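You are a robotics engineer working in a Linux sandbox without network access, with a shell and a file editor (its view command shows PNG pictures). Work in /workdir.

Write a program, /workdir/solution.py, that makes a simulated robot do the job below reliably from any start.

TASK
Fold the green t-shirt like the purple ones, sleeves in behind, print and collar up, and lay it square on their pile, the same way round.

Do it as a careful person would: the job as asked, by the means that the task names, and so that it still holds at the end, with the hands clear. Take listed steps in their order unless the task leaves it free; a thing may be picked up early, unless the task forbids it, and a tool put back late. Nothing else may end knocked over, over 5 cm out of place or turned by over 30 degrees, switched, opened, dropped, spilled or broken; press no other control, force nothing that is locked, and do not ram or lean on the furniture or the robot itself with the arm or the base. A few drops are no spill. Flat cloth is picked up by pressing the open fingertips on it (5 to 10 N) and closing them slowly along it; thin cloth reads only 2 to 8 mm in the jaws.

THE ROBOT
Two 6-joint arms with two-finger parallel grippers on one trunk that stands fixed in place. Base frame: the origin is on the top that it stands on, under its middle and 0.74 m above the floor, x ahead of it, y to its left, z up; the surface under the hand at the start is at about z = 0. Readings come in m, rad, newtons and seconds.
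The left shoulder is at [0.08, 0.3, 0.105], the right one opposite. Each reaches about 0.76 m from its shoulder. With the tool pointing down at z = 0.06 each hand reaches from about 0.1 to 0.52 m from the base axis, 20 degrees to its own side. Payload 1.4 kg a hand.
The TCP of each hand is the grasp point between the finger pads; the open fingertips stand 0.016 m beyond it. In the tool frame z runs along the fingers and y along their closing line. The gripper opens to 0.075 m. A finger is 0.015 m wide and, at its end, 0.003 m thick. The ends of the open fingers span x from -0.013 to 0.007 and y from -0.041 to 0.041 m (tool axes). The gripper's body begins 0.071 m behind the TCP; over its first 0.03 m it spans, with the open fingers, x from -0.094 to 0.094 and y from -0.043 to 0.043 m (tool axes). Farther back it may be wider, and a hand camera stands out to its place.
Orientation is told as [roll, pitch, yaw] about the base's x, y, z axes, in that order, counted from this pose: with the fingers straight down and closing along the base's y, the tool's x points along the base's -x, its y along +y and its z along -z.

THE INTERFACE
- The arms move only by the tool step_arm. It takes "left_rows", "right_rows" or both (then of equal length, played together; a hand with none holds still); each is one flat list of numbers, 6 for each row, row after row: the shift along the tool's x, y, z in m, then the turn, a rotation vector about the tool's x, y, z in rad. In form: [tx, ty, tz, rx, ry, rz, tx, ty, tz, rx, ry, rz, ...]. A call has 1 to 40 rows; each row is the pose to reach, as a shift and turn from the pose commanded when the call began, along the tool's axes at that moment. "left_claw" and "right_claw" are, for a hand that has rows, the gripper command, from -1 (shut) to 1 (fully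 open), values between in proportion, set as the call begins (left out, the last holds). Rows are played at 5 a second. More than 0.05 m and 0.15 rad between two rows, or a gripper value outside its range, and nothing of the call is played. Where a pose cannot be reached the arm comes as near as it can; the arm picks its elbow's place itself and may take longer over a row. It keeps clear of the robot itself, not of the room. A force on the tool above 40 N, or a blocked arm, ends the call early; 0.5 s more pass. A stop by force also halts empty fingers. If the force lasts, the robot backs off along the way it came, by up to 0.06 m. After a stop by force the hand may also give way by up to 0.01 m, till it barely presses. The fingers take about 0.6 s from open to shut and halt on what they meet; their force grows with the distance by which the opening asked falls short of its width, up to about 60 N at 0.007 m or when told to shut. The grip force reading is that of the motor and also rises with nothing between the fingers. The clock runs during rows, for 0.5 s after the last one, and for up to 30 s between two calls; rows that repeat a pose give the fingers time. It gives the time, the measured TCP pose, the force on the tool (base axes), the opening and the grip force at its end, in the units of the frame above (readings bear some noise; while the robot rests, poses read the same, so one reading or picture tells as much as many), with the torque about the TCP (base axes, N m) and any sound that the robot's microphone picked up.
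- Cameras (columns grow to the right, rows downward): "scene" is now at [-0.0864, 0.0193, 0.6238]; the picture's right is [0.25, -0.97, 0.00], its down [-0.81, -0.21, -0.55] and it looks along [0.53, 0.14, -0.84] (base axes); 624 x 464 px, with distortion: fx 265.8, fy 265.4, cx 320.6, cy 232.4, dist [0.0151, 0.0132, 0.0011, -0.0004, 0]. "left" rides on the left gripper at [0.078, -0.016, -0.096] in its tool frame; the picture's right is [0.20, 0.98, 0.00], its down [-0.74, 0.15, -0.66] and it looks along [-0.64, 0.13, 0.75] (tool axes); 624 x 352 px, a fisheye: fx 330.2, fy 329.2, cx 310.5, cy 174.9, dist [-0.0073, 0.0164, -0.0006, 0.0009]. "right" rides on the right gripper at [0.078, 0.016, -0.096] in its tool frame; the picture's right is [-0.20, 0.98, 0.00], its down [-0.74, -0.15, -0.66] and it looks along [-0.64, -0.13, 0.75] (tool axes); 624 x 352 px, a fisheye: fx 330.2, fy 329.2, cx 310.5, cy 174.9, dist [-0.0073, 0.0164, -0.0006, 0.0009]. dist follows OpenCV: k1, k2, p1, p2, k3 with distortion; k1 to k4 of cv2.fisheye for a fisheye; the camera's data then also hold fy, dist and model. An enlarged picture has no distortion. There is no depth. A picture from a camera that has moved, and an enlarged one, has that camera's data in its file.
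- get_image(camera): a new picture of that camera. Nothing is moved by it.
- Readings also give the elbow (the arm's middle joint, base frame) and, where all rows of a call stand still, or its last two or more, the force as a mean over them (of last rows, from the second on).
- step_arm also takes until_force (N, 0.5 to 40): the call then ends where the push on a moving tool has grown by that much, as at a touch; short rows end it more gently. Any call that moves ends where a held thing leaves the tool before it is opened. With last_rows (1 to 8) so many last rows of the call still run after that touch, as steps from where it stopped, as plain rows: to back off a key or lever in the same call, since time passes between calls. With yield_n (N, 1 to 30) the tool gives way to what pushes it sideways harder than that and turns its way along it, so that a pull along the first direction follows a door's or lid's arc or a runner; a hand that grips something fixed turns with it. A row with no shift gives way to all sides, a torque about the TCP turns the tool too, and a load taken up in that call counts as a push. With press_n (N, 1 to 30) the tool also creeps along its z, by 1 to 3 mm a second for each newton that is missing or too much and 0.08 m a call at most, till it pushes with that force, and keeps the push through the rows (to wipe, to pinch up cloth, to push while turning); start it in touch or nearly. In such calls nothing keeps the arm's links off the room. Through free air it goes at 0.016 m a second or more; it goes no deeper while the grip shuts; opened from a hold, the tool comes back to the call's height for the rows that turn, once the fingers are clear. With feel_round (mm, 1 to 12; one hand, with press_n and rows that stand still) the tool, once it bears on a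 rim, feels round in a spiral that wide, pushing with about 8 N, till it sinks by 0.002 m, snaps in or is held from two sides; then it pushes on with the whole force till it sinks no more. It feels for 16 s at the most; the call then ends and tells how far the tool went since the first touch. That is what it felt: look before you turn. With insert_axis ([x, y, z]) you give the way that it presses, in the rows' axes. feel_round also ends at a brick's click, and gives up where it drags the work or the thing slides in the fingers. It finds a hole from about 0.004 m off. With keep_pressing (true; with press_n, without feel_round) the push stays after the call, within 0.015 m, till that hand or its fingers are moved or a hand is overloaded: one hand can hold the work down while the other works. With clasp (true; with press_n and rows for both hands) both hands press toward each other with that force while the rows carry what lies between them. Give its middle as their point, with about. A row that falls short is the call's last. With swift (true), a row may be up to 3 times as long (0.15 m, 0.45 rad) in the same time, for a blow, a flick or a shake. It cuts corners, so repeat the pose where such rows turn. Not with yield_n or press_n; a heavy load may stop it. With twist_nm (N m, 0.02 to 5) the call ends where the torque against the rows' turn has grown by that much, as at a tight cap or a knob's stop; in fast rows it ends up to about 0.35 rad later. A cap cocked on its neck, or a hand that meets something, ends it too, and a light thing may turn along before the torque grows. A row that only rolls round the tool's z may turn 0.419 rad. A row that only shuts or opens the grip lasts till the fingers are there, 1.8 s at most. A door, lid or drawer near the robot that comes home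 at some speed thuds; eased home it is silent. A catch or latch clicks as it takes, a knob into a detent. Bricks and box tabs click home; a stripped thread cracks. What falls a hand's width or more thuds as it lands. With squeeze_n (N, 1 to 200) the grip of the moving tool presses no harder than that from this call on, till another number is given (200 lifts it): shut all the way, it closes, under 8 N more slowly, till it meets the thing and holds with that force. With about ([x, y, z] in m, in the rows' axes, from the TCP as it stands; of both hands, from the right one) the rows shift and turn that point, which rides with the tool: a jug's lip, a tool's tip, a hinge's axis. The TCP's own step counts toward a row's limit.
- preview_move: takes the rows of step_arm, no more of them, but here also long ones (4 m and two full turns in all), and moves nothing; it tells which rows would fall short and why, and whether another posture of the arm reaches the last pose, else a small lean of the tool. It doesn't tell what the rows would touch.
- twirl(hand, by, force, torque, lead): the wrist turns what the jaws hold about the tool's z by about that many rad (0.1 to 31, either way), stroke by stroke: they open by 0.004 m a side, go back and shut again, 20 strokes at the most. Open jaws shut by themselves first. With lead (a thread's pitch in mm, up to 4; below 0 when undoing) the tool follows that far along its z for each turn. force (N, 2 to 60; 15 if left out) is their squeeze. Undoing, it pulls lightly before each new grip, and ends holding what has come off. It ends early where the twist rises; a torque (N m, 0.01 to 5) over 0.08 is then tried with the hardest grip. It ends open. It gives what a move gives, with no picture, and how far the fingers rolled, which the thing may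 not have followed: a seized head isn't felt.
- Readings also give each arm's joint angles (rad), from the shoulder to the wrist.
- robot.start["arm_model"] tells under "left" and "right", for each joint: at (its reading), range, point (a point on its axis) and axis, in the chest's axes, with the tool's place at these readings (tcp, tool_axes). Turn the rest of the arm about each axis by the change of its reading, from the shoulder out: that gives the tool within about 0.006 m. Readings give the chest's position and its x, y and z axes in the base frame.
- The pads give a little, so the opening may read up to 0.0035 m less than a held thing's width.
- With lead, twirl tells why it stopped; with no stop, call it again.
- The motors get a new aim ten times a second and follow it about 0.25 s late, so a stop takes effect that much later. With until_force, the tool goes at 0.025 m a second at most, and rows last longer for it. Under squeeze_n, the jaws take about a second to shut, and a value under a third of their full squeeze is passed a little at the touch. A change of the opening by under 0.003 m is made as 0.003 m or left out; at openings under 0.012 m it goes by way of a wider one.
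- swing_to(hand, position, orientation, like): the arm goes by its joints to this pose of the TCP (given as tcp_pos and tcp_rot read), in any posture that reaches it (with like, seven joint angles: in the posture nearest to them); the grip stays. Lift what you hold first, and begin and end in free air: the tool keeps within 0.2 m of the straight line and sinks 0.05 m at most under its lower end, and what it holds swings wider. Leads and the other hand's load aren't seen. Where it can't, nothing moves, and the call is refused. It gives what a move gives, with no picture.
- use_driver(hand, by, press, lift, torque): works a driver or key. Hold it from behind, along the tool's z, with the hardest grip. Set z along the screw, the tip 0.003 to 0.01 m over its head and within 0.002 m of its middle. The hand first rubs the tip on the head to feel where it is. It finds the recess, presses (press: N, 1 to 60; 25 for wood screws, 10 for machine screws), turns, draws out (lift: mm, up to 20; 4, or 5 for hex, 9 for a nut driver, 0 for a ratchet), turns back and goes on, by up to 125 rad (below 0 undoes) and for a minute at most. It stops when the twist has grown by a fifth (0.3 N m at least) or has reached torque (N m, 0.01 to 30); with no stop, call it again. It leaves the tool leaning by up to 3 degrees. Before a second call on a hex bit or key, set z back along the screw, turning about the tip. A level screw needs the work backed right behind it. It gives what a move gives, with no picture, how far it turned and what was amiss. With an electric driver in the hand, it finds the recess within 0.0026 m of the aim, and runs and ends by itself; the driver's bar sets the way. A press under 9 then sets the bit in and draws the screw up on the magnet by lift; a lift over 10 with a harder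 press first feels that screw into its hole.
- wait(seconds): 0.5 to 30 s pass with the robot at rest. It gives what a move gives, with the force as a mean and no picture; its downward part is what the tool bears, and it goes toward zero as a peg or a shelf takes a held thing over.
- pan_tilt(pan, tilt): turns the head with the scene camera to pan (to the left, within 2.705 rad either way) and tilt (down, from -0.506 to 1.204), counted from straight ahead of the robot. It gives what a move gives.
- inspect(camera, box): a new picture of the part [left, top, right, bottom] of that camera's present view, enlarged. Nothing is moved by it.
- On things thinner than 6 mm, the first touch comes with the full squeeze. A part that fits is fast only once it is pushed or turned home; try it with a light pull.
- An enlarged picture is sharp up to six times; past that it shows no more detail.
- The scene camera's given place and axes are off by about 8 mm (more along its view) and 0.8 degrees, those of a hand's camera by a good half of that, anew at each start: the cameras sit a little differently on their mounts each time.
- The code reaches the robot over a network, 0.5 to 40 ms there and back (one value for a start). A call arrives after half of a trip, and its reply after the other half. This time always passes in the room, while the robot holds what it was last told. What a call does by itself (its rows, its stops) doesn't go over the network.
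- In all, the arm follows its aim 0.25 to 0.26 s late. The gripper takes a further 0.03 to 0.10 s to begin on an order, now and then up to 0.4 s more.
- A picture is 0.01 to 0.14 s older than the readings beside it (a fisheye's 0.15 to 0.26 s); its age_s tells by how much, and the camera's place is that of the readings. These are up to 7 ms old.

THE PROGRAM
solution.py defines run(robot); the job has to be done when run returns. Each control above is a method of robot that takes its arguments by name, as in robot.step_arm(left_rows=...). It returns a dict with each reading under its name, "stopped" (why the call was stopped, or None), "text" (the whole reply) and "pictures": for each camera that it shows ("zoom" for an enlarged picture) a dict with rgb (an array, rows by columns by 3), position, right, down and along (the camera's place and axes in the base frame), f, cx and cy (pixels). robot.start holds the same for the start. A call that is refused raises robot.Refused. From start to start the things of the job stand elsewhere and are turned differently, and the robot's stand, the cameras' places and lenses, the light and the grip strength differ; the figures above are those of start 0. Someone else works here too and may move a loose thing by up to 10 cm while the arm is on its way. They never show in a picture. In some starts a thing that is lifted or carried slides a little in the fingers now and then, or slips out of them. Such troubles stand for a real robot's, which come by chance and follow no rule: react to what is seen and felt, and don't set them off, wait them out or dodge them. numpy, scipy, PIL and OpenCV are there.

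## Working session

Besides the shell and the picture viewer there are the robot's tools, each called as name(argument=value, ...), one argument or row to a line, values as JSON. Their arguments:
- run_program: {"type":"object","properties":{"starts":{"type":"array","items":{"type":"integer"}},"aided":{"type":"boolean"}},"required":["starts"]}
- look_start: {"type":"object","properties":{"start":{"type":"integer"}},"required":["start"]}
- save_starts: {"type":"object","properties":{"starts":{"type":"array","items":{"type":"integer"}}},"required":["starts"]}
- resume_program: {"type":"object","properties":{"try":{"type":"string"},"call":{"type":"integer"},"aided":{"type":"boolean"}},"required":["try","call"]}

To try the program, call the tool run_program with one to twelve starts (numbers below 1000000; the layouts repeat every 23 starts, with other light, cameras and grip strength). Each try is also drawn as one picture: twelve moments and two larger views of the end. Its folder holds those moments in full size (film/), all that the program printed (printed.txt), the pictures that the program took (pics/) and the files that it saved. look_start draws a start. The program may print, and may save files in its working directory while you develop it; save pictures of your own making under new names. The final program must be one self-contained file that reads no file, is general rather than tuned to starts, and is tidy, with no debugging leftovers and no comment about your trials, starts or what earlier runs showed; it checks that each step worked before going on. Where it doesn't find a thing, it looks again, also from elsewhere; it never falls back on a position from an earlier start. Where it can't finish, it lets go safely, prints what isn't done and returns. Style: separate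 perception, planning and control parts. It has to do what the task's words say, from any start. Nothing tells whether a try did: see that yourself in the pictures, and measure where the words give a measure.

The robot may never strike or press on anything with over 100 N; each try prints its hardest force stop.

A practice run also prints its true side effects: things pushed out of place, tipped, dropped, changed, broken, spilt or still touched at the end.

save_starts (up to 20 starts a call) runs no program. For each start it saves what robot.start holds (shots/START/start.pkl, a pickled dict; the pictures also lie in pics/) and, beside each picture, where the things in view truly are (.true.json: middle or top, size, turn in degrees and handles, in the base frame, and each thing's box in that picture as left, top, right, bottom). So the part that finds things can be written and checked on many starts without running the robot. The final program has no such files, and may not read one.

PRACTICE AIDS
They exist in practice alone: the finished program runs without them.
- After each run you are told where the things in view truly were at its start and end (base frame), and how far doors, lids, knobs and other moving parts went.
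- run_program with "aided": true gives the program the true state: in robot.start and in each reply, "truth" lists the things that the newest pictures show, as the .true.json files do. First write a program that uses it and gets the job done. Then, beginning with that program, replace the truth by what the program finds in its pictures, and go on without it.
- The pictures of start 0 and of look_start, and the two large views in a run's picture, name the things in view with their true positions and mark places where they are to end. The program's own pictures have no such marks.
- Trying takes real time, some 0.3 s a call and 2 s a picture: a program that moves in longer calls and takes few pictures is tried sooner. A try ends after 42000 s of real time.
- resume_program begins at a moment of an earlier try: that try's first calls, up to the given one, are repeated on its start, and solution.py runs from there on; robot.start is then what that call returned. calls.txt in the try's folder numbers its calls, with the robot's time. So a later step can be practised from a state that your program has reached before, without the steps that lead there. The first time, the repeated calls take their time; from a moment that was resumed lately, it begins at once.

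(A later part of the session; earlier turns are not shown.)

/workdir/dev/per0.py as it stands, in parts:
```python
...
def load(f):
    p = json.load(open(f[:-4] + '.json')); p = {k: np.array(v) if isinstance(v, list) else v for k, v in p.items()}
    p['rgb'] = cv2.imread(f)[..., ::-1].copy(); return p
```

```bash
cd /workdir/dev && cat job.py e11.py
```

```text
HAND = np.array([(0.094, 0.03, -0.09), (0.094, -0.03, -0.09), (-0.094, 0.043, -0.071), (-0.094, -0.043, -0.071), (0.0, 0.043, -0.071), (0.0, -0.043, -0.071)]) - TIP
PARK = {"left": pose([0.30, 0.50, 0.16], 0.7, 0.25, 0.7), "right": pose([0.33, -0.38, 0.12], -0.25, 0.2, -0.25)}
HALF = 0.1075

class Grasp:
    """A pinch: where the inner finger stands, the azimuth from it to the outer finger, and the opening."""
    def __init__(self, inner, out, gap, thick=0.002, tilt=0.0, dip=0.06, yaw=0.0):
        self.inner, self.out, self.gap, self.thick, self.tilt, self.dip, self.yaw = inner, out, gap, thick, tilt, dip, yaw
        self.n = unit(out)

    def at(self, height=0.0):
        return np.r_[self.inner + self.n * self.gap / 2 + height * UP, self.turn]

def hand_clear(g, p):
    pts = p[:3] + HAND @ tool_axes(p).T
    over = np.all(np.abs(g.pile.local(pts)) < [0.14, 0.125], axis=1)
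    return (pts[:, 2] - np.where(over, 0.045, 0.0)).min()

def choose(g, s, G):
    arm = g.arms[s]; outward = unit(arm.chain.bearing(G.inner))
    yaw = G.yaw + wrap(2 * (G.out + RIGHT_ANGLE - G.yaw)) / 2
    for _, d, t in sorted((2 * abs(d) + abs(t - G.tilt), d, t) for d in np.arange(-4, 5) * 0.13 for t in np.arange(-0.64, 0.8, 0.08)):
        G.n = unit(G.out + d)
        G.turn = to_pose(G.inner, rot(G.dip * np.cross(UP, G.n)) @ tool_axes(pose(G.inner, yaw + d, t, yaw + d)), yaw + d)[3:]
        if hand_clear(g, G.at()) < 0.008: continue
        q, _, turned = arm.chain.nearest(shifted(G.at(), 0.008 * outward))
        if turned > 0.02 or q[2] < 0.6: continue
        qs = [arm.chain.nearest(shifted(G.at(h), -0.02 * outward), q)[0] for h in (0.07, 0.03, 0.0)]
        way = list(np.linspace(arm.sent, qs[0], 4)[1:-1])
        if "fall short" in g.robot.preview_move(**{s + "_rows": arm.rows(way + qs)})["text"]: continue
        log("choose", s, G.at()[:3].round(3), "yaw %.0f d %.2f tilt %.2f" % (math.degrees(yaw + d), d, t))
        G.yaw = yaw + d
        return G
    raise Blocked("no pose %s %s" % (s, G.inner.round(3)))

def picture(g, tag):
    pic = g.eye.picture()
    t = [t for t in g.eye.reply.get("truth", []) if "green" in t["name"]]
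    g.truth = t = t[0] if t else dict(own_corners=[], neck=0, top_z=0, lies_open=0, centre=0)
    log("LOOK", tag, "own", (np.array(t["own_corners"]) * 1000).round().astype(int).tolist(), "neck", t["neck"], "top", t["top_z"], "open", t["lies_open"], "centre", t["centre"])
    return pic

def plan_of(g, tag, z=CLOTH):
    return Plan(picture(g, tag), TABLE, *SceneCamera.AREA, z=z)

def wrist_plan(g, s, height):
    arm = g.arms[s]; pic = dict(g.robot.get_image(camera=s)["pictures"][s])
    o = fingertip_offset(pic, arm.pos - arm.R @ TIP, arm.R, arm.gap)
    if o is not None: arm.camera_offsets.append(o)
    if arm.camera_offsets: pic["position"] = pic["position"] + arm.R @ np.median(arm.camera_offsets, axis=0)
    x, y, z = arm.pos
    return Plan(pic, TABLE, (x - 0.09, x + 0.09), (y - 0.09, y + 0.09), z=z - 0.01 * abs(arm.R[2, 0]) + height, cell=0.001)

def land(g, grasps, tag, force):
    g.move({s: [G.at(0.02 + G.thick)] for s, G in grasps.items()}, tag + " corr", speed=0.07)
    g.move({s: [G.at(0.001)] for s, G in grasps.items()}, tag + " down", speed=0.028)
    g.play({s: g.arms[s].aims([g.arms[s].q], force) for s in grasps}, tag + " push")

def approach(g, grasps, tag):
    g.move({s: [G.at(0.09), G.at(0.045 + G.thick)] for s, G in grasps.items()}, tag + " above", gap=max(G.gap for G in grasps.values()), squeeze_n=200)

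def shut(g, grasps, tag, force):
    aims = {}
    for s, G in grasps.items():
        a = g.arms[s]; aims[s] = a.aims(a.joints([np.r_[a.pos - G.n * G.gap / 2, G.turn]]), force, 4)[1:]
        G.before = a.pos.copy()
    g.play(aims, tag + " shut", gap=0.0, squeeze_n=60)
    log("PINCH", tag, *["%s gap %.4f moved %.0f miss %s" % (s, g.arms[s].gap, 1000 * (G.before - g.arms[s].pos) @ G.n, ((G.before - G.at()[:3]) * 1000).round()) for s, G in grasps.items()])
    return [s for s in grasps if g.arms[s].gap < 0.0005]

def pinch(g, grasps, tag, force=7.0):
    approach(g, grasps, tag); land(g, grasps, tag, force)
    if tag in g.V.get("wrist", ""):
        for s in grasps: g.robot.get_image(camera=s)
    if shut(g, grasps, tag, force): raise Blocked("empty " + tag)

def pinch_tip(g, s, G, tip, toward, spread, tag, force=7.0):
    choose(g, s, G); approach(g, {s: G}, tag); found = tip
    for attempt in range(3):
        land(g, {s: G}, tag, force)
        new = wrist_plan(g, s, G.thick).tip(toward, found, 0.05)
        if new is None: raise Blocked("no tip " + tag)
        G.inner = G.inner + new - found; found = new
        e = G.at()[:2] - g.arms[s].pos[:2]
        log("tip", s, "off", ((found - tip) * 1000).round(), "e", (e * 1000).round())
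        if attempt == 2 or np.linalg.norm(e) < 0.006 + 0.002 * attempt: break
        g.move({s: [np.r_[g.arms[s].pos + 0.018 * UP, G.turn]]}, tag + " again")
        if np.linalg.norm(e) > 0.012: choose(g, s, G)
    g.eye.learn_point(tip, found, spread)
    return not shut(g, {s: G}, tag, force)

def arch(start, end, height, step=0.025, soft=0.012):
    n = 2 * max(4, int(np.linalg.norm((end - start)[:3]) * 0.75 / step)); points = []
    for t in np.linspace(0, math.pi, n + 1)[1:]:
        c, s = math.cos(t), abs(math.sin(t)); k = (abs(c) ** 1.4 + s ** 1.4) ** (-1 / 1.4)
        points.append(start[:3] + ((end - start)[:3] + soft * UP) * (1 - k * c) / 2 + (height - soft / 2) * k * s * UP)
    points += [end[:3] + soft * k / 3 * UP for k in (3, 2, 1, 0)]
    return list(np.c_[points, np.linspace(start[3:], end[3:], len(points) + 1)[1:]])

def release(g, sweeps, gap=0.026, tag="", high=0.08):
    g.move({s: [shifted(g.arms[s].pose, 0.4 * d)] for s, d in sweeps.items()}, tag + " open", gap=gap, squeeze_n=200)
    g.move({s: [shifted(g.arms[s].pose, k * d + h * UP) for k, h in ((0.7, 0.003), (1, 0.03), (1, high))] for s, d in sweeps.items()}, tag + " up", speed=0.12)

def park(g, sides=SIDES):
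    g.move({s: [PARK[s]] for s in sides}, "park")

def span(g):
    return np.linalg.norm(g.arms["left"].pos - g.arms["right"].pos) / 2

def pair(F, half, u, z, twist, tilt, inward):
    """Mirrored poses of both hands across a frame: twisted and leaning toward each other."""
    return {s: pose(F.at(u, sg * half, z), F.yaw - sg * twist, tilt, F.yaw - sg * inward) for s, sg in SIGN.items()}

def carry(g, keys, tag, speed=0.2):
    g.move({s: [k[s] for k in keys] for s in SIDES}, tag, speed=speed)

def fold_sleeve(g, s, V, first):
    F, sg = g.F, SIGN[s]; az = F.yaw + sg * rad(104)
    for attempt in range(3):
        tip = plan_of(g, "sleeve " + s).tip(az, F.at(0.1, sg * 0.27), 0.07)
        bite = V["D"] + 0.008 * attempt
        G = Grasp(tip + 0.004 * F.u - sg * bite * F.v, F.yaw + sg * RIGHT_ANGLE, bite + 0.009 - 0.004 * attempt, tilt=-0.1, yaw=F.yaw)
        if pinch_tip(g, s, G, tip, az, 0.004 + 0.01 * attempt, "sleeve"): break
        release(g, {s: 0 * UP}); park(g, [s])
    else: raise Blocked("empty sleeve")
    d = 0.276 - bite - HALF; arm = g.arms[s]
    g.follow({s: arch(arm.pose, pose(arm.pos - sg * (2 * d + V["more"]) * F.v + (0.008 if first else 0.014) * UP - V["slant"] * F.u, F.yaw), d * V["arch"])}, "sleeve")
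    release(g, {s: -sg * 0.025 * F.v}); park(g, [s])

def strip_axis(o, F, reach=0.30):
    l = F.local(o); u0 = l[abs(l[:, 1]) < 0.09, 0].min(); us = u0 + np.arange(0.05, reach, 0.02)
    e = np.array([(lambda v: (v.min(), v.max()))(l[abs(l[:, 0] - u) < 0.005, 1]) for u in us])
    k, b = np.polyfit(us, e.mean(1), 1)
    S = Frame(F.at(0, b), F.yaw + math.atan(k)); l = S.local(o)
    return Frame(S.at(np.mean([l[abs(l[:, 1] - v) < 0.03, 0].min() for v in (-0.057, 0.057)]) + 0.016, 0), S.yaw)

def widths(o, S, us):
    l = S.local(o); out = []
    for u in us:
        v = l[abs(l[:, 0] - u) < 0.005, 1]; out.append((round(v.max() * 1000), round(v.min() * 1000)) if len(v) else None)
    return out

def fold_hem(g, s, V):
    sg = SIGN[s]; arm = g.arms[s]
    for attempt in range(3):
        P = plan_of(g, "hem " + s, 0.005); o = P.outline(P.green); S = strip_axis(o, g.F, 0.24); az = S.yaw + sg * rad(70)
        log("STRIP", widths(o, S, np.arange(0.04, 0.48, 0.06)), round(math.degrees(S.yaw - g.F.yaw), 1))
        tip = P.tip(az, S.at(0.44, sg * 0.14), 0.1); u, out = S.local(tip) * [1, sg]; log("hem tip", S.local(tip).round(3))
        if out < 0.118 or u > 0.475: return
        bite = V["hD"] + 0.008 * attempt
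        G = Grasp(tip - 0.005 * S.u - sg * bite * S.v, S.yaw + sg * RIGHT_ANGLE, bite + 0.006 - 0.004 * attempt, 0.003, 0.2, yaw=S.yaw)
        if pinch_tip(g, s, G, tip, az, 0.012, "hem"): break
        release(g, {s: 0 * UP}); park(g, [s])
    else: raise Blocked("empty hem")
    d = 0.178 - 0.9 * bite - HALF
    end = S.at(0.484 - V["hu"], sg * (HALF - d - V["over"]), arm.pos[2] + 0.006)
    g.follow({s: arch(arm.pose, pose(end, S.yaw, 0.3, S.yaw), max(d + V["high"], 0.025))}, "hem")
    release(g, {s: -sg * V["hsweep"] * S.v}); park(g, [s])

def see_strip(g):
    o = footprint(picture(g, "strip"), "green", 0.003, 0.01); S = strip_axis(o, g.F); l = S.local(o); c = {}
    log("STRIP", widths(o, S, np.arange(0.04, 0.48, 0.06)), round(math.degrees(S.yaw - g.F.yaw), 1))
    for s, sg in SIGN.items():
        u = np.percentile(l[(l[:, 0] > 0.44) & (abs(sg * l[:, 1] - 0.06) < 0.025), 0], 25)
        c[s] = S.at(min(u, 0.488), sg * (sg * l[abs(l[:, 0] - u + 0.025) < 0.01, 1]).max())
    return S, c

def see_collar(g, S):
    P = plan_of(g, "raised"); N = strip_axis(P.outline(P.green), S, 0.12); log("collar", N.o.round(3), round(math.degrees(N.yaw - S.yaw), 1))
    return Frame(N.o, S.yaw)

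def half_fold(g, S, c, V):
    a, e = rad(V["ba"]), rad(V["bend"]); du, dv = V["bite"]; tw = lambda t: a + (e - a) * t
    pinch(g, {s: choose(g, s, Grasp(c[s] - du * S.u - sg * dv * S.v, S.yaw + sg * (RIGHT_ANGLE - a), V["bgap"], 0.005, 0.35, yaw=S.yaw - sg * a)) for s, sg in SIGN.items()}, "half")
    w = span(g); u = S.local((g.arms["left"].pos + g.arms["right"].pos) / 2)[0]
    carry(g, [pair(S, w, u, 0.1, tw(0.15), 0.7, 0.6), pair(S, w, u, 0.24, tw(0.25), 1.0, 0.6)], "raise")
    N = see_collar(g, S); u1 = du + V["short"]
    carry(g, [pair(N, w, *k) for k in ((0.25, 0.245, tw(0.5), 0.8, 0.8), (0.13, 0.165, tw(0.75), 0.5, 1.0), (u1 + 0.01, 0.06, e, 0.4, 1.1), (u1, 0.035, e, 0.4, 1.1), (u1, 0.022, e, 0.4, 1.1))], "lay")
    release(g, {s: V["bsweep"] * unit(S.yaw + sg * rad(V["bdir"])) for s, sg in SIGN.items()}); park(g)

def see_packet(g, tag, yaw, base=0.0):
    pic = picture(g, tag); B = Box(footprint(pic, "green", base + 0.004, base + 0.014), yaw)
    log("PACKET", tag, B.o.round(3), "yaw %.1f size %.3f %.3f beyond %.3f %.3f" % (math.degrees(B.yaw), B.length, B.width, B.beyond.max(), B.beyond.min()))
    return B

def side_edge(B, u, sg):
    l = B.local(B.outline); return (sg * l[abs(l[:, 0] - u) < 0.008, 1]).max()

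def end_edge(B, v, end):
    l = B.local(B.outline); return (end * l[abs(l[:, 1] - v) < 0.008, 0]).max()

def press_on(g, poses, gap, tag):
    g.move({s: [shifted(p, 0.08 * UP), shifted(p, 0.045 * UP)] for s, p in poses.items()}, tag + " above", gap=gap)
    g.move({s: [shifted(p, 0.028 * UP)] for s, p in poses.items()}, tag + " corr", speed=0.07)
    g.move({s: [shifted(p, 0.004 * UP)] for s, p in poses.items()}, tag + " down", speed=0.03, push=3)

def slide(g, poses, centre, to, angle, depth, tag):
    n = max(math.ceil(abs(angle) / 0.11), math.ceil(np.linalg.norm(to - centre) / 0.01)); paths = {}
    for s, p in poses.items():
        z = g.arms[s].pos[2] - depth - p[2]
        paths[s] = [np.r_[centre + (to - centre) * t + rot(angle * t * UP) @ (p[:3] - centre) + z * UP, p[3] + angle * t, rot(angle * t * UP)[:2, :2] @ p[4:]] for t in np.arange(1, n + 1) / n]
    g.follow(paths, tag)
    g.move({s: [shifted(g.arms[s].pose, 0.07 * UP)] for s in poses}, tag + " up", speed=0.12)

def spin(g, B, V):
    c = B.o; to = np.array([V["spin_x"], min(0.0, g.pile.o[1] - 0.33), 0]); step = (math.pi - B.yaw) / 2
    for k in range(2):
        yaw = B.yaw + k * (step - RIGHT_ANGLE)
        poses = {s: pose(c + sg * V["radius"] * unit(yaw + rad(45)), yaw - rad(45), -sg * 0.15, yaw + rad(45)) for s, sg in SIGN.items()}
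        press_on(g, poses, V["sgap"], "spin"); slide(g, poses, c, to, step + rad(8), V["depth"], "spin"); c = to
    park(g)

def pitched(F, s, point, pitch, splay, twist=RIGHT_ANGLE):
    """A hand that leans in toward the other by splay, its fingers pitched along the frame's u."""
    yaw = F.yaw - SIGN[s] * twist
    return to_pose(point, rot(-pitch * F.v) @ tool_axes(pose(point, yaw, splay, yaw)), yaw)

def within_reach(chain, p, back):
    return next(c for c in (shifted(p, d * back) for d in np.arange(0, 0.3, 0.003)) if chain.nearest(c)[1] < 0.0015)

def transfer(g, B, V):
    gr = {}; P = g.pile; du = V["tdu"]
    l = B.local(B.outline); peaks = [l[abs(sg * l[:, 1] - 0.057) < 0.025, 0].max() for sg in (1, -1)]; log("peaks", np.round(peaks, 3))
    for (s, sg), peak in zip(SIGN.items(), peaks):
        gr[s] = choose(g, s, Grasp(B.at(peak - du + 0.003, sg * V["tv"]), B.yaw, du + 0.003, 0.009, 0.42, V["dip"], B.yaw - sg * RIGHT_ANGLE))
    pinch(g, gr, "transfer", V["force"])
    w = V["tv"] + V["taut"]; log("span %.3f" % span(g)); length = np.mean(peaks) + B.length / 2; h = length - du; z = PILE_TOP + h
    u = B.local((g.arms["left"].pos + g.arms["right"].pos) / 2)[0]
    def key(F, u, z, left, right):
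        k = {"right": within_reach(g.arms["right"].chain, pitched(F, "right", F.at(u, -w, z), *right), -F.u)}
        short = min(u - F.local(k["right"])[0], V["skew"]); ul = F.local(k["right"])[0] + short
        k["left"] = pitched(F, "left", F.at(ul, math.sqrt(4 * w * w - short ** 2) - w, z), *left)
        return k
    carry(g, [key(B, u - 0.02, 0.06, (0.0, 0.5), (0.0, 0.5))], "lift")
    for s in SIDES: g.robot.get_image(camera=s)
    picture(g, "lifted")
    carry(g, [key(B, u - 0.05, 0.15, (0.3, 0.55), (0.3, 0.55)), key(B, u - 0.07, z + 0.04, (0.9, 0.5), (0.9, 0.7))], "lift")
    picture(g, "hang")
    u0, u1 = length / 2 + V["overhang"], du - length / 2; z1 = PILE_TOP + V["drop"]; tw = rad(V["tend"])
    high = (1.2, 0.3, tw), (1.2, 0.85); low = (0.65, 0.15, tw), (0.85, 0.85)
    keys = [key(P, -0.03, z + 0.04, *high), key(P, u0, z + 0.025, *high), key(P, u0, z - 0.02, *high)]
    log("SHORT %.3f" % (u0 - P.local(keys[-1]["right"])[0]))
    carry(g, keys, "over", 0.15)
    carry(g, [key(P, (u0 + u1) / 2, (z + z1) / 2 + 0.005, (1.0, 0.2, tw), (1.1, 0.85)), key(P, u1 + 0.01, z1 + 0.025, *low), key(P, u1, z1, *low)], "drape", 0.12)
    picture(g, "draped")
    sweep = lambda t, h: {"left": pitched(P, "left", P.at(u1 - 0.05 * t, w, z1 + h), 0.65 - 0.3 * t, 0.15, tw), "right": pitched(P, "right", P.at(u1 - 0.04 * t, -w - 0.03 * t, z1 + h), 0.85 - 0.3 * t, 0.85)}
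    g.move({s: [p] for s, p in sweep(0.2, 0).items()}, "open", gap=0.024, squeeze_n=200)
    carry(g, [sweep(1, 0), sweep(1.2, 0.03), sweep(1, 0.08)], "away", 0.12)
    g.move({"right": [pose([0.35, -0.05, 0.16], 1.0, 0.5, 0.7), PARK["right"]], "left": [g.arms["left"].pose, pose([0.22, 0.58, 0.18], 1.0, 0.25, 1.0)]}, "park2")

def begin(robot):
    g = Rig(robot); park(g); g.eye = SceneCamera(robot)
    P = plan_of(g, "start"); o = P.outline(P.green); F, scale, share = fit_shirt(o); g.eye.learn_shape(o, F, scale)
    pic = picture(g, "start"); P = Plan(pic, TABLE, *SceneCamera.AREA); g.F = fit_shirt(P.outline(P.green))[0]
    see_pile(g, pic)
    return g

def true_pile(g):
    return [(t["centre"], t["yaw"] - 90) for t in g.eye.reply.get("truth", []) if "purple" in t["name"]]

def see_pile(g, pic):
    g.pile = B = Box(footprint(pic, "purple", 0.013, 0.035), 0.0)
    log("PILE", B.o.round(3), "yaw %.1f size %.3f %.3f" % (math.degrees(B.yaw), B.length, B.width), true_pile(g))

def run(robot):
    import time, traceback; t0 = time.time()
    try: main(robot)
    except Exception as e:
        log(traceback.format_exc()); print("ERR", repr(e)[:120])

NECKS = [(0.088,0.047),(0.106,0.025),(0.093,-0.005),(0.077,0.047),(0.081,-0.033),(0.101,0.018),(0.084,0.036),(0.081,0.028),(0.092,0.043),(0.094,0.024),(0.144,-0.384),(0.102,-0.05),(0.087,-0.013),(0.084,0.043),(0.075,-0.033),(0.094,0.059),(0.094,0.014),(0.093,-0.028),(0.087,0.073),(0.088,-0.01),(0.088,0.063),(0.078,-0.027),(0.099,0.03)]
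def layout(robot):
    n = np.array([t for t in robot.start["truth"] if "green" in t["name"]][0]["neck"][:2])
    return int(np.argmin([np.linalg.norm(n - x) for x in NECKS]))
def variant(k):
    V = dict(D=0.026, more=0.0, arch=1.0, slant=0.0, hD=0.03, hu=0.02, over=0.018, high=0.005, hsweep=0.03, short=0.016, bsweep=0.025, wrist="transfer",
             radius=0.1, sgap=0.02, depth=0.006, spin_x=0.33, ba=15, bend=155, bite=(0.012, 0.028), bgap=0.04, bdir=110,
             overhang=0.015, drop=0.022, tdu=0.055, tv=0.078, taut=0.002, skew=0.05, pitch=0.95, tend=70, tsweep=0.05)
    V.update(dip=(0.1, 0.2, 0.3)[k % 3], force=(8, 4)[k // 3 % 2])
    if k in (0, 1, 2, 4, 6, 8, 13): V.update(arch=0.75, slant=0.012)
    return V
def finish(g, V):
    B = see_packet(g, "folded", g.F.yaw)
    spin(g, B, V); B = see_packet(g, "turned", 0)
    transfer(g, B, V)
    B = see_packet(g, "placed", g.pile.yaw, PILE_TOP); log("RESULT", g.pile.local(B.o).round(3), round(math.degrees(B.yaw - g.pile.yaw), 1))
    return B
def main(robot):
    k = layout(robot); g = begin(robot); g.V = V = variant(k); log(k, V)
    for s in ("right", "left"): fold_sleeve(g, s, V, s == "right")
    see_pile(g, picture(g, "pile"))
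    for s in ("right", "left"): fold_hem(g, s, V)
    half_fold(g, *see_strip(g), V); B = finish(g, V)
```

```bash
cd /workdir/dev && cat dry.py expl.py fake.py coll.py tv.py mm.py wm.py sum.sh paths.py; ls ../runs | tail -30
```

```text
"""offline: the two-hand steps on ideal shapes, with clearances"""
import sys,os,importlib.util,math
os.chdir('/workdir/dev')
import numpy as np, cfit, coll
from fake import Fake
from scipy.spatial.distance import cdist
BAR=np.array([(x,y,z) for x in np.linspace(-.097,.097,13) for y in np.linspace(-.043,.043,5) for z in(-.071,-.088,-.105)])
X=np.load('cfit.npy'); os.chdir('/tmp')
for k in map(int,sys.argv[1:]):
    spec=importlib.util.spec_from_file_location('sol','/workdir/solution.py'); m=importlib.util.module_from_spec(spec); spec.loader.exec_module(m)
    f=Fake(k); g=m.Rig(f); g.V=V=m.variant(k); out={}
    t=[t for t in f.truth if 'green' in t['name']][0]; n=np.array(t['neck']); h=np.array(t['own_corners'])[:2].mean(0); g.F=S=m.Frame(n,math.atan2(*(h-n)[1::-1]))
    t=max([t for t in f.truth if 'purple' in t['name']],key=lambda t:t['centre'][2])
    def box(F,L=.244,W=.215): return m.Box(np.array([F.at(*p)[:2] for p in m.trace(np.array([(1,1),(1,-1),(-1,-1),(-1,1)])*[L/2,W/2])]),F.yaw)
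    g.pile=box(m.Frame(np.array(t['centre']),math.radians(t['yaw']-90)))
    m.picture=lambda *a:None; m.see_collar=lambda g,S:m.Frame(S.at(.14,0),S.yaw)
    play=g.play
    def spy(aims,tag='',**o):
        n=max(map(len,aims.values())); Fr=[]; low=bar=9
        for i in range(n):
            qs=[aims[s][min(i,len(aims[s])-1)] if s in aims else g.arms[s].q for s in m.SIDES]
            Fr.append([coll.frames(f.ch[s],q) for s,q in zip(m.SIDES,qs)])
            a,b=[(lambda p,R:p+BAR@R.T)(*f.ch[s].forward(q)[:2]) for s,q in zip(m.SIDES,qs)]; bar=min(bar,cdist(a,b).min())
            low=min(low,*[m.hand_clear(g,m.to_pose(*g.arms[s].chain.forward(q)[:2],0)) for s,q in zip(m.SIDES,qs)])
        D=cfit.alld(X,np.array(Fr)); v=np.array([D[:,cfit.isarm].min(),D[:,~cfit.isarm].min(),low,bar-0.015])
        if v.min()<0.022: out[tag]=(v*1000).round().astype(int).tolist()
        play(aims,tag,**o)
    g.play=spy
    try:
        m.park(g); m.half_fold(g,S,{s:S.at(.484,sg*.11) for s,sg in m.SIGN.items()},V)
        B=box(m.Frame(S.at(.25,0),S.yaw)); m.see_packet=lambda g,tag,*a:B if tag=='folded' else box(m.Frame(np.array([V["spin_x"],min(0,g.pile.o[1]-.33)]),0)); m.finish(g,V)
    except m.Blocked as e: print(e)
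    L=open('/tmp/log.txt').read().split('\n'); print(k,round(f.t),out,[' '.join(b.split()[1:]) for a,b in zip(L,L[1:]) if a.startswith(('drape t','over t'))],[l.split(']')[1] for l in L if l.startswith('choose')][2:])
import sys,os,importlib.util,math
os.chdir('/workdir/dev')
import numpy as np, cfit, coll
from fake import Fake
from scipy.spatial.distance import cdist
BAR=np.array([(x,y,z) for x in np.linspace(-.097,.097,13) for y in np.linspace(-.043,.043,5) for z in(-.071,-.088,-.105)])
X=np.load('cfit.npy'); os.chdir('/tmp')
spec=importlib.util.spec_from_file_location('sol','/workdir/solution.py'); m=importlib.util.module_from_spec(spec); spec.loader.exec_module(m)
def setup(k):
    f=Fake(k); g=m.Rig(f); t=max([t for t in f.truth if 'purple' in t['name']],key=lambda t:t['centre'][2]); g.pile=m.Frame(np.array(t['centre']),math.radians(t['yaw']-90)); return f,g
def ev(f,g,poses):
    r=[g.arms[s].chain.nearest(poses[s]) for s in m.SIDES]; qs=[x[0] for x in r]
    D=cfit.alld(X,np.array([[coll.frames(f.ch[s],q) for s,q in zip(m.SIDES,qs)]]))
    a,b=[(lambda p,R:p+BAR@R.T)(*f.ch[s].forward(q)[:2]) for s,q in zip(m.SIDES,qs)]
    low=min(m.hand_clear(g,m.to_pose(*g.arms[s].chain.forward(q)[:2],0)) for s,q in zip(m.SIDES,qs))
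    return '%d,%d/%d %d %d %d'%(np.degrees(r[0][2]),np.degrees(r[1][2]),*(np.array([D[:,cfit.isarm].min(),D[:,~cfit.isarm].min(),low,cdist(a,b).min()-0.015])*1000))
if __name__=='__main__':
  S={k:setup(k) for k in (7,4,11,18,15,12)}
  for pitch in (0.3,0.6,0.9):
    for splay in (0.1,0.35):
      for tw in (45,60,75):
        print(pitch,splay,tw,*['%-20s'%ev(f,g,{'left':m.pitched(g.pile,'left',g.pile.at(-.067,.078,.064),pitch,splay,math.radians(tw)),'right':m.pitched(g.pile,'right',g.pile.at(-.067,-.078,.064),.8,.85)}) for f,g in S.values()])
"""Kinematic stand-in for the robot: checks rows, reach and code paths offline."""
import pickle, json, sys, math, numpy as np, importlib.util, os
sys.path.insert(0,'/workdir/dev')
from kin0 import *
class Fake:
    class Refused(Exception): pass
    def __init__(self,k):
        self.start=pickle.load(open(f'/workdir/shots/{k}/start.pkl','rb'))
        self.truth=json.load(open(f'/workdir/shots/{k}/pics/000_scene.true.json'))['things']; self.start['truth']=self.truth
        self.ch={s:Chain(self.start['arm_model'][s],np.array(self.start['chest position'])) for s in('left','right')}
        for c in self.ch.values(): c.tcp=c.tcp-c.tool@TIP
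        self.q={s:c.at.copy() for s,c in self.ch.items()}; self.cmd=dict(self.q); self.t=0; self.gap={'left':.075,'right':.075}
    def reply(self):
        r=dict(stopped=None,text='',clock=self.t,truth=self.truth,pictures=dict(self.start['pictures'],zoom=self.start['pictures']['scene']))
        for s,c in self.ch.items():
            p,R=c.forward(self.q[s])[:2]
            r[s+'_tcp_pos']=p.round(4).tolist(); r[s+'_tcp_rot']=Rotation.from_matrix(R@DOWN).as_euler('xyz').tolist()
            r[s+'_joint angles']=np.insert(self.q[s],2,0).tolist(); r[s+'_finger_gap']=max(self.gap[s],0.003); r[s+'_ft_force']=[0,0,0]
        return r
    def step_arm(self,**a):
        PL=np.array([0.005, 0.022, 0.016, 0.019, 0.015, 0.012])
        for s,c in self.ch.items():
            if s+'_rows' not in a: continue
            rows=np.array(a[s+'_rows']).reshape(-1,6); n=len(rows); assert n<=40
            if s+'_claw' in a: self.gap[s]=(a[s+'_claw']+1)*0.0375
            p0,R0=c.forward(self.cmd[s])[:2]; pp,RR=p0,R0
            for w in rows:
                p,R=p0+R0@w[:3],R0@rot(w[3:])
                k=3 if a.get('swift') else 1
                assert np.linalg.norm(p-pp)<=0.05*k and np.linalg.norm(rotvec(R.T@RR))<=0.15*k,'step'
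                pp,RR=p,R
                self.cmd[s],e=c.solve(p,R,self.cmd[s],margin=0.0)
                if e>0.002: print('short',s,p.round(3),round(e,3))
                q=np.clip(self.q[s],self.cmd[s]-PL,self.cmd[s]+PL)
                pq,Rq=c.forward(q)[:2]
                if (pq+0.016*Rq[:,2])[2]>-0.012: self.q[s]=q
        self.t+=n*0.2+0.5
        return self.reply()
    def pan_tilt(self,**a): return self.reply()
    get_image=inspect=wait=pan_tilt
    def preview_move(self,**a): return dict(text='every row is in reach')
if __name__=='__main__':
    os.chdir('/tmp')
    for k in map(int,sys.argv[1:]):
        spec=importlib.util.spec_from_file_location('sol','/workdir/solution.py'); m=importlib.util.module_from_spec(spec); spec.loader.exec_module(m)
        f=Fake(k); m.run(f); print(k,'sim time',f.t)
import numpy as np, pickle, re
from kin0 import *
def frames(c, q):
    p, R, a, o = c.forward(q)
    def fr(org, x, y):
        x = x - y * (x @ y); x = x / np.linalg.norm(x); return np.c_[x, y, np.cross(x, y), org]
    z = np.array([0, 0, 1.0])
    return np.array([fr(np.r_[o[0][:2], 0], np.cross(a[1], z), a[1]), fr(o[1], o[2] - o[1], a[1]), fr(o[2], o[3] - o[2], a[2]), fr(o[3], a[4], a[3]), fr(o[5], a[4], np.cross(a[5], a[4])), np.c_[R, p]])
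def segdist(p0, p1, q0, q1):
    d1, d2, r = p1 - p0, q1 - q0, p0 - q0
    dot = lambda a, b: (a * b).sum(-1)
    a, e, f, c, b = dot(d1, d1) + 1e-9, dot(d2, d2) + 1e-9, dot(d2, r), dot(d1, r), dot(d1, d2)
    s = np.clip((b * f - c * e) / (a * e - b * b + 1e-12), 0, 1)
    t = np.clip((b * s + f) / e, 0, 1); s = np.clip((b * t - c) / a, 0, 1)
    return np.linalg.norm(r + d1 * s[..., None] - d2 * t[..., None], axis=-1)
def world(Fr, link, caps, mirror):
    c = caps[:, :6].reshape(-1, 2, 3) * [1, mirror, 1]
    T = Fr[:, link]
    return np.einsum('nkij,kej->nkei', T[..., :3], c) + T[:, :, None, :, 3]
"""top views: tv.py cols z x0,x1,y0,y1 scale run/starts:tag,tag (last picture with that LOOK tag; tag#n for the nth)"""
import sys,glob,os
from per0 import *
cols=int(sys.argv[1]); z=float(sys.argv[2]); x0,x1,y0,y1=map(float,sys.argv[3].split(',')); res=0.001/float(sys.argv[4]); ims=[]
for a in sys.argv[5:]:
    run,_,sel=a.partition(':'); r,_,sts=run.partition('/')
    ds=sorted(glob.glob('/workdir/runs/%s_*'%r),key=lambda d:(len(d),d))
    if sts: ds=[x for s in sts.split(',') for x in ds if x.split('start')[-1]==s]
    for d in ds:
        fs=sorted(glob.glob(d+'/pics/*zoom.png')); tags=[l[5:].split(' own')[0].strip() for l in open(d+'/log.txt') if l.startswith('LOOK')]
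        for x in sel.split(','):
            x,_,n=x.partition('#'); m=[f for f,t in zip(fs,tags) if t==x]
            try: f=m[int(n or -1)]
            except IndexError: continue
            im=top(load(f),z,x1,x0,y1,y0,res)[...,::-1].copy()
            im=np.clip(im+1.0*(im.astype(float)-cv2.GaussianBlur(im,(0,0),5)),0,255).astype(np.uint8)
            for gx in np.arange(-1,1,0.1):
                for gy in np.arange(-1,1,0.1): cv2.circle(im,(int((y1-gy)/res),int((x1-gx)/res)),1,(255,255,255),-1)
            t=d.split('start')[-1]+' '+x
            cv2.putText(im,t,(4,14),0,0.45,(0,0,0),3); cv2.putText(im,t,(4,14),0,0.45,(0,255,255),1); ims.append(im)
while len(ims)%cols: ims.append(np.zeros_like(ims[0]))
cv2.imwrite('/workdir/pics/m.png',np.vstack([np.hstack(ims[i:i+cols]) for i in range(0,len(ims),cols)]))
"""montage: mm.py cols width run:idx,idx ... (idx into the sorted zoom pictures; a:b ranges)"""
import sys,glob,cv2,numpy as np,os
cols,w=int(sys.argv[1]),int(sys.argv[2]); ims=[]
for a in sys.argv[3:]:
    run,_,sel=a.partition(':'); r,_,st=run.partition('/')
    d=glob.glob('/workdir/runs/%s_*%s'%(r,st) if st else '/workdir/runs/%s_*'%r)
    d=[x for x in d if not st or x.endswith('start'+st)][0]
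    fs=[f for f in sorted(glob.glob(d+'/pics/*.png')) if not os.path.basename(f).startswith('000') and 'scene' not in f]
    if sel:
        o=[]
        for x in sel.split(','):
            if '..' in x:
                i,j=x.split('..'); o+=fs[int(i) if i else None:int(j) if j else None]
            else: o.append(fs[int(x)])
        fs=o
    for f in fs:
        im=cv2.imread(f); im=cv2.resize(im,None,fx=w/im.shape[1],fy=w/im.shape[1],interpolation=cv2.INTER_AREA)
        cv2.putText(im,st+' '+os.path.basename(f)[:3],(4,16),0,0.55,(0,0,0),3); cv2.putText(im,st+' '+os.path.basename(f)[:3],(4,16),0,0.55,(0,255,255),1); ims.append(im[:int(w*0.8),:w])
h=max(i.shape[0] for i in ims)
ims=[np.pad(i,((0,h-i.shape[0]),(0,w-i.shape[1]),(0,0))) for i in ims]
while len(ims)%cols: ims.append(np.zeros((h,w,3),np.uint8))
cv2.imwrite('/workdir/pics/m.png',np.vstack([np.hstack(ims[i:i+cols]) for i in range(0,len(ims),cols)]))
"""wrist montage: wm.py cols run/starts:idx"""
import sys,glob,os
from per0 import *
cols=int(sys.argv[1]); ims=[]
for a in sys.argv[2:]:
    run,_,sel=a.partition(':'); r,_,sts=run.partition('/')
    for st in sts.split(','):
        fs=[f for f in sorted(glob.glob('/workdir/runs/%s_start%s/pics/*.png'%(r,st))) if f.endswith(('left.png','right.png')) and not os.path.basename(f).startswith('000')]
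        for x in sel.split(','):
            if int(x)>=len(fs): continue
            f=fs[int(x)]; im=cv2.imread(f)[60:352,130:500].copy()
            t=st+' '+os.path.basename(f)[:5]; cv2.putText(im,t,(4,16),0,0.55,(0,0,0),3); cv2.putText(im,t,(4,16),0,0.55,(0,255,255),1); ims.append(im)
while len(ims)%cols: ims.append(np.zeros_like(ims[0]))
cv2.imwrite('/workdir/pics/m.png',np.vstack([np.hstack(ims[i:i+cols]) for i in range(0,len(ims),cols)]))
# sum.sh run pattern [width]
cd /workdir/runs; for d in $(ls -d $1_start* | sort -V); do echo "#${d#*start}"; grep -h "$2" $d/log.txt | sed 's/  */ /g; s/\.\([] ]\)/\1/g; s/\[ /[/g; s/ \]/]/g; s/PINCH //; s/PACKET //' | cut -c1-${3:-140}; done
import sys,os,importlib.util
from fake import Fake
os.chdir('/tmp')
spec=importlib.util.spec_from_file_location('sol','/workdir/solution.py'); m=importlib.util.module_from_spec(spec); spec.loader.exec_module(m)
m.wrist_plan=lambda g,s,h:m.plan_of(g,"w")
f=Fake(int(sys.argv[1])); m.run(f); print(f.t)
015_start5
015_start6
015_start7
015_start8
015_start9
016_start0
016_start1
016_start11
016_start13
016_start2
016_start3
016_start4
016_start5
016_start6
016_start7
016_start8
016_start9
017_start3
018_start0
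018_start1
018_start11
018_start13
018_start2
018_start3
018_start4
018_start5
018_start6
018_start7
018_start8
018_start9
```

View /workdir/start0/pics/000_scene.png

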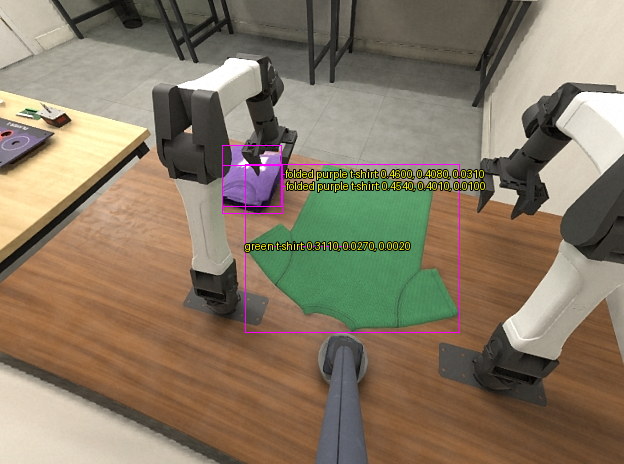

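```bash
cd /workdir/dev && sed -n '/^def transfer/,/^def begin/p' old/job_016.py; ls old old/v015; cat e12.py; python3 - <<'E'
import json,math,numpy as np
for k in range(23):
    T=json.load(open(f'/workdir/shots/{k}/pics/000_scene.true.json'))['things']
    t=max([t for t in T if 'purple' in t['name']],key=lambda t:t['centre'][2]); c=np.array(t['centre'][:2]); y=math.radians(t['yaw']-90)
    u=np.array([math.cos(y),math.sin(y)]); v=np.array([-u[1],u[0]])
    b=np.array([.06,.3])-c
    print(k,c.round(3),round(math.degrees(y)),'NR',(c-.122*u-.1075*v).round(2),'base u,v',round(b@u+.122,3),round(b@v,3),'reach %.3f'%np.linalg.norm(c+.1*u-.08*v-[.06,-.3]), [x['name'] for x in T if 'shirt' not in x['name']])
E
bash sum.sh 016 "PINCH tr\|RESULT" 110
```

```text
def transfer(g, B, V):
    a, e = rad(V["ta"]), rad(V["tend"]); du, dv = V["tbite"]; gr = {}; P = g.pile; tw = lambda t: a + (e - a) * t
    for s, sg in SIGN.items():
        v = sg * (side_edge(B, 0.025 - B.length / 2, sg) - dv); u = du - end_edge(B, v, -1)
        gr[s] = choose(g, s, Grasp(B.at(u, v), B.yaw + sg * (3 * RIGHT_ANGLE - a), V["tgap"], 0.009, 0.0, V["dip"], B.yaw - sg * a))
    pinch(g, gr, "transfer")
    w = span(g); u = du - B.length / 2; h = 0.245 - du; z = PILE_TOP + h
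    carry(g, [pair(B, w, u + 0.03, 0.1, tw(0.15), 0.3, 1.1), pair(B, w, u + 0.1, 0.21, tw(0.35), 0.6, 1.0), pair(B, w, u + 0.12, z + 0.04, tw(0.45), 0.8, 0.9)], "lift")
    picture(g, "hang")
    left, right = (g.arms[s].chain for s in SIDES)
    def key(u, z, t, tilts):
        l, r = P.at(u, w, z), P.at(u, -w, z); b = right.bearing(r)
        yaw = P.yaw + a + (b - rad(85) - P.yaw - a) * t
        tries = [pose(r, yaw, tilt, b) for tilt in np.linspace(tilts[1] - 0.3, tilts[1], 4)] + [pose(r - back * unit(b), yaw, tilts[1], b) for back in np.arange(0.002, 0.1, 0.002)]
        r1 = next(p for p in tries if right.nearest(p)[2] < 0.02); short = (r1[:3] - r) @ P.v
        return {"left": pose(l + short * P.v, P.yaw - tw(t), tilts[0], left.bearing(l) - 0.6), "right": r1}
    u0, u1 = -0.122 - V["overhang"], 0.122 - du + V["beyond"]; z0, z1 = z - V["sink"], PILE_TOP + V["drop"]
    carry(g, [key(u0 - 0.01, z + 0.04, 0.62, (0.8, 1.6))], "over")
    picture(g, "over")
    keys = [key(u0, z0, 0.62, (0.7, 1.6)), key((u0 + u1) / 2, (z0 + z1) / 2 + 0.01, 0.85, (0.6, 1.45)), key(u1 - 0.01, z1 + 0.02, 1, (0.5, 1.36)), key(u1, z1, 1, (0.5, 1.27))]
    log("SHORT", ((keys[-1]["right"][:3] - P.at(u1, -w, z1)) * 1000).round(), "span %.3f" % (2 * w))
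    carry(g, keys, "drape", 0.12)
    picture(g, "draped")
    release(g, {"left": 0.025 * unit(P.yaw + RIGHT_ANGLE - e), "right": -0.025 * unit(P.yaw + rad(75))}, 0.022, high=0.06)
    g.move({"right": [pose([0.35, -0.05, 0.16], 0.3, 0.5, 0.7), PARK["right"]], "left": [g.arms["left"].pose, pose([0.22, 0.58, 0.18], 1.0, 0.25, 1.0)]}, "park")

def begin(robot):
old:
a1.py
ctl0.py
ctl_013.py
e1.py
e2.py
e3.py
e4.py
e5.py
e6.py
e7.py
exp.py
fit1.py
fit2.py
job_014.py
job_016.py
per_013.py
tv2.py
v015
v1.py
v2.py
v3.py

old/v015:
ctl.py
dry.py
e10.py
job.py
kin.py
per.py
def main(robot):
    import pickle
    log(list(robot.start))
    if "arm_model" not in robot.start: robot.start["arm_model"] = pickle.load(open("/workdir/shots/3/start.pkl", "rb"))["arm_model"]
    g = Rig(robot); g.V = {}; g.eye = SceneCamera(robot); arm = g.arms["left"]
    q = arm.chain.nearest(PARK["left"])[0]; p, R = arm.tcp(q)
    r = robot.swing_to(hand="left", position=p.tolist(), orientation=Rotation.from_matrix(R @ DOWN).as_euler("xyz").tolist(), like=np.insert(q, 2, 0).tolist())
    log(r["text"]); arm.read(r); arm.sent = q; log("resync", (arm.q - q).round(3)); park(g, ["left"]); log("resync", (arm.q - q).round(3))
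    away = pose([0.22, 0.58, 0.18], 1.0, 0.25, 1.0)
    for c, d, depth in (([0.46, 0.40, 0], [0.04, 0, 0], 0.002), ([0.44, 0.40, 0], [-0.04, 0, 0], 0.008)):
        c = np.array(c); poses = {"left": pose(c + PILE_TOP * UP, 0.0)}
        press_on(g, poses, 0.075, "nudge"); slide(g, poses, c, c + d, 0, depth, "nudge"); g.move({"left": [away]})
        picture(g, "nudged"); log("PILE after", true_pile(g))
0 [0.46  0.408] -1 NR [0.34 0.3 ] base u,v -0.276 -0.115 reach 0.801 []
1 [0.408 0.405] 9 NR [0.3  0.28] base u,v -0.238 -0.049 reach 0.789 []
2 [0.393 0.363] -1 NR [0.27 0.26] base u,v -0.21 -0.069 reach 0.724 []
3 [0.432 0.361] -7 NR [0.3  0.27] base u,v -0.24 -0.106 reach 0.733 []
4 [0.379 0.356] -7 NR [0.24 0.26] base u,v -0.188 -0.094 reach 0.697 []
5 [0.461 0.394] -2 NR [0.34 0.29] base u,v -0.275 -0.108 reach 0.788 []
6 [0.489 0.35 ] -4 NR [0.36 0.25] base u,v -0.302 -0.08 reach 0.769 []
7 [0.362 0.417] -3 NR [0.23 0.32] base u,v -0.173 -0.133 reach 0.747 []
8 [0.396 0.414] 0 NR [0.27 0.31] base u,v -0.214 -0.114 reach 0.769 []
9 [0.444 0.38 ] -1 NR [0.32 0.27] base u,v -0.261 -0.087 reach 0.769 []
10 [0.367 0.058] 23 NR [ 0.3  -0.09] base u,v -0.066 0.343 reach 0.538 []
11 [0.433 0.299] 10 NR [0.33 0.17] base u,v -0.245 0.066 reach 0.724 []
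12 [0.402 0.392] 22 NR [0.33 0.25] base u,v -0.23 0.043 reach 0.803 []
13 [0.431 0.39 ] -2 NR [0.31 0.29] base u,v -0.246 -0.103 reach 0.766 []
14 [0.387 0.357] 12 NR [0.29 0.23] base u,v -0.21 0.012 reach 0.745 []
15 [0.465 0.418] -12 NR [0.32 0.34] base u,v -0.25 -0.2 reach 0.787 []
16 [0.467 0.372] -8 NR [0.33 0.28] base u,v -0.271 -0.128 reach 0.762 []
17 [0.415 0.347] 0 NR [0.29 0.24] base u,v -0.233 -0.047 reach 0.727 []
18 [0.392 0.434] 0 NR [0.27 0.33] base u,v -0.21 -0.134 reach 0.784 []
19 [0.456 0.347] -11 NR [0.32 0.26] base u,v -0.258 -0.122 reach 0.729 []
20 [0.431 0.41 ] -10 NR [0.29 0.33] base u,v -0.224 -0.173 reach 0.764 []
21 [0.416 0.365] -5 NR [0.29 0.27] base u,v -0.227 -0.096 reach 0.731 []
22 [0.407 0.423] 3 NR [0.29 0.31] base u,v -0.231 -0.105 reach 0.790 []
#0
transfer left gap 0.0000 moved 12 miss [-1 1 8] right gap 0.0035 moved 13 miss [0 1 5]
#1
transfer left gap 0.0000 moved -20 miss [-6 6 5] right gap 0.0030 moved 12 miss [-3 -2 7]
#2
transfer left gap 0.0049 moved 15 miss [-3 5 4] right gap 0.0035 moved 20 miss [-4 -3 6]
RESULT [0.013 -0.01] 3.9
#3
transfer left gap 0.0036 moved 10 miss [-2 2 3] right gap 0.0054 moved 12 miss [-2 0 5]
RESULT [-0.001 -0.009] 6.6
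#4
transfer left gap 0.0029 moved 11 miss [-2 2 7] right gap 0.0000 moved -17 miss [-2 -5 0]
#5
transfer left gap 0.0000 moved -24 miss [-3 5 4] right gap 0.0000 moved 14 miss [-6 1 14]
#6
transfer left gap 0.0019 moved 10 miss [1 4 2] right gap 0.0018 moved 17 miss [9 2 9]
#7
transfer left gap 0.0000 moved -20 miss [-8 2 7] right gap 0.0000 moved -18 miss [-5 -2 9]
#8
#9
#11
transfer left gap 0.0042 moved 17 miss [-2 5 5] right gap 0.0036 moved 17 miss [-3 -4 2]
RESULT [0.02 -0.004] 0.2
#13
```

```bash
cd /workdir/dev && grep -h "^2 {" ../runs/016_start2/log.txt; python3 mm.py 4 400 016/2:-4,-3,-2,-1 016/3:-4,-3,-2,-1 016/11:-4,-3,-2,-1
```

```text
2 {'D': 0.026, 'more': 0.0, 'arch': 1.0, 'hD': 0.03, 'hu': 0.02, 'over': 0.018, 'high': 0.005, 'hsweep': 0.03, 'short': 0.012, 'bsweep': 0.025, 'wrist': 'transfer', 'dip': 0.22, 'radius': 0.1, 'sgap': 0.02, 'depth': 0.008, 'spin_x': 0.36, 'ba': 15, 'bend': 155, 'bite': (0.012, 0.028), 'bgap': 0.04, 'bdir': 110, 'overhang': 0.02, 'sink': 0.025, 'beyond': 0.003, 'drop': 0.03, 'extra': 35, 'ta': 155, 'tend': 15, 'tbite': (0.02, 0.034), 'tgap': 0.05}
```

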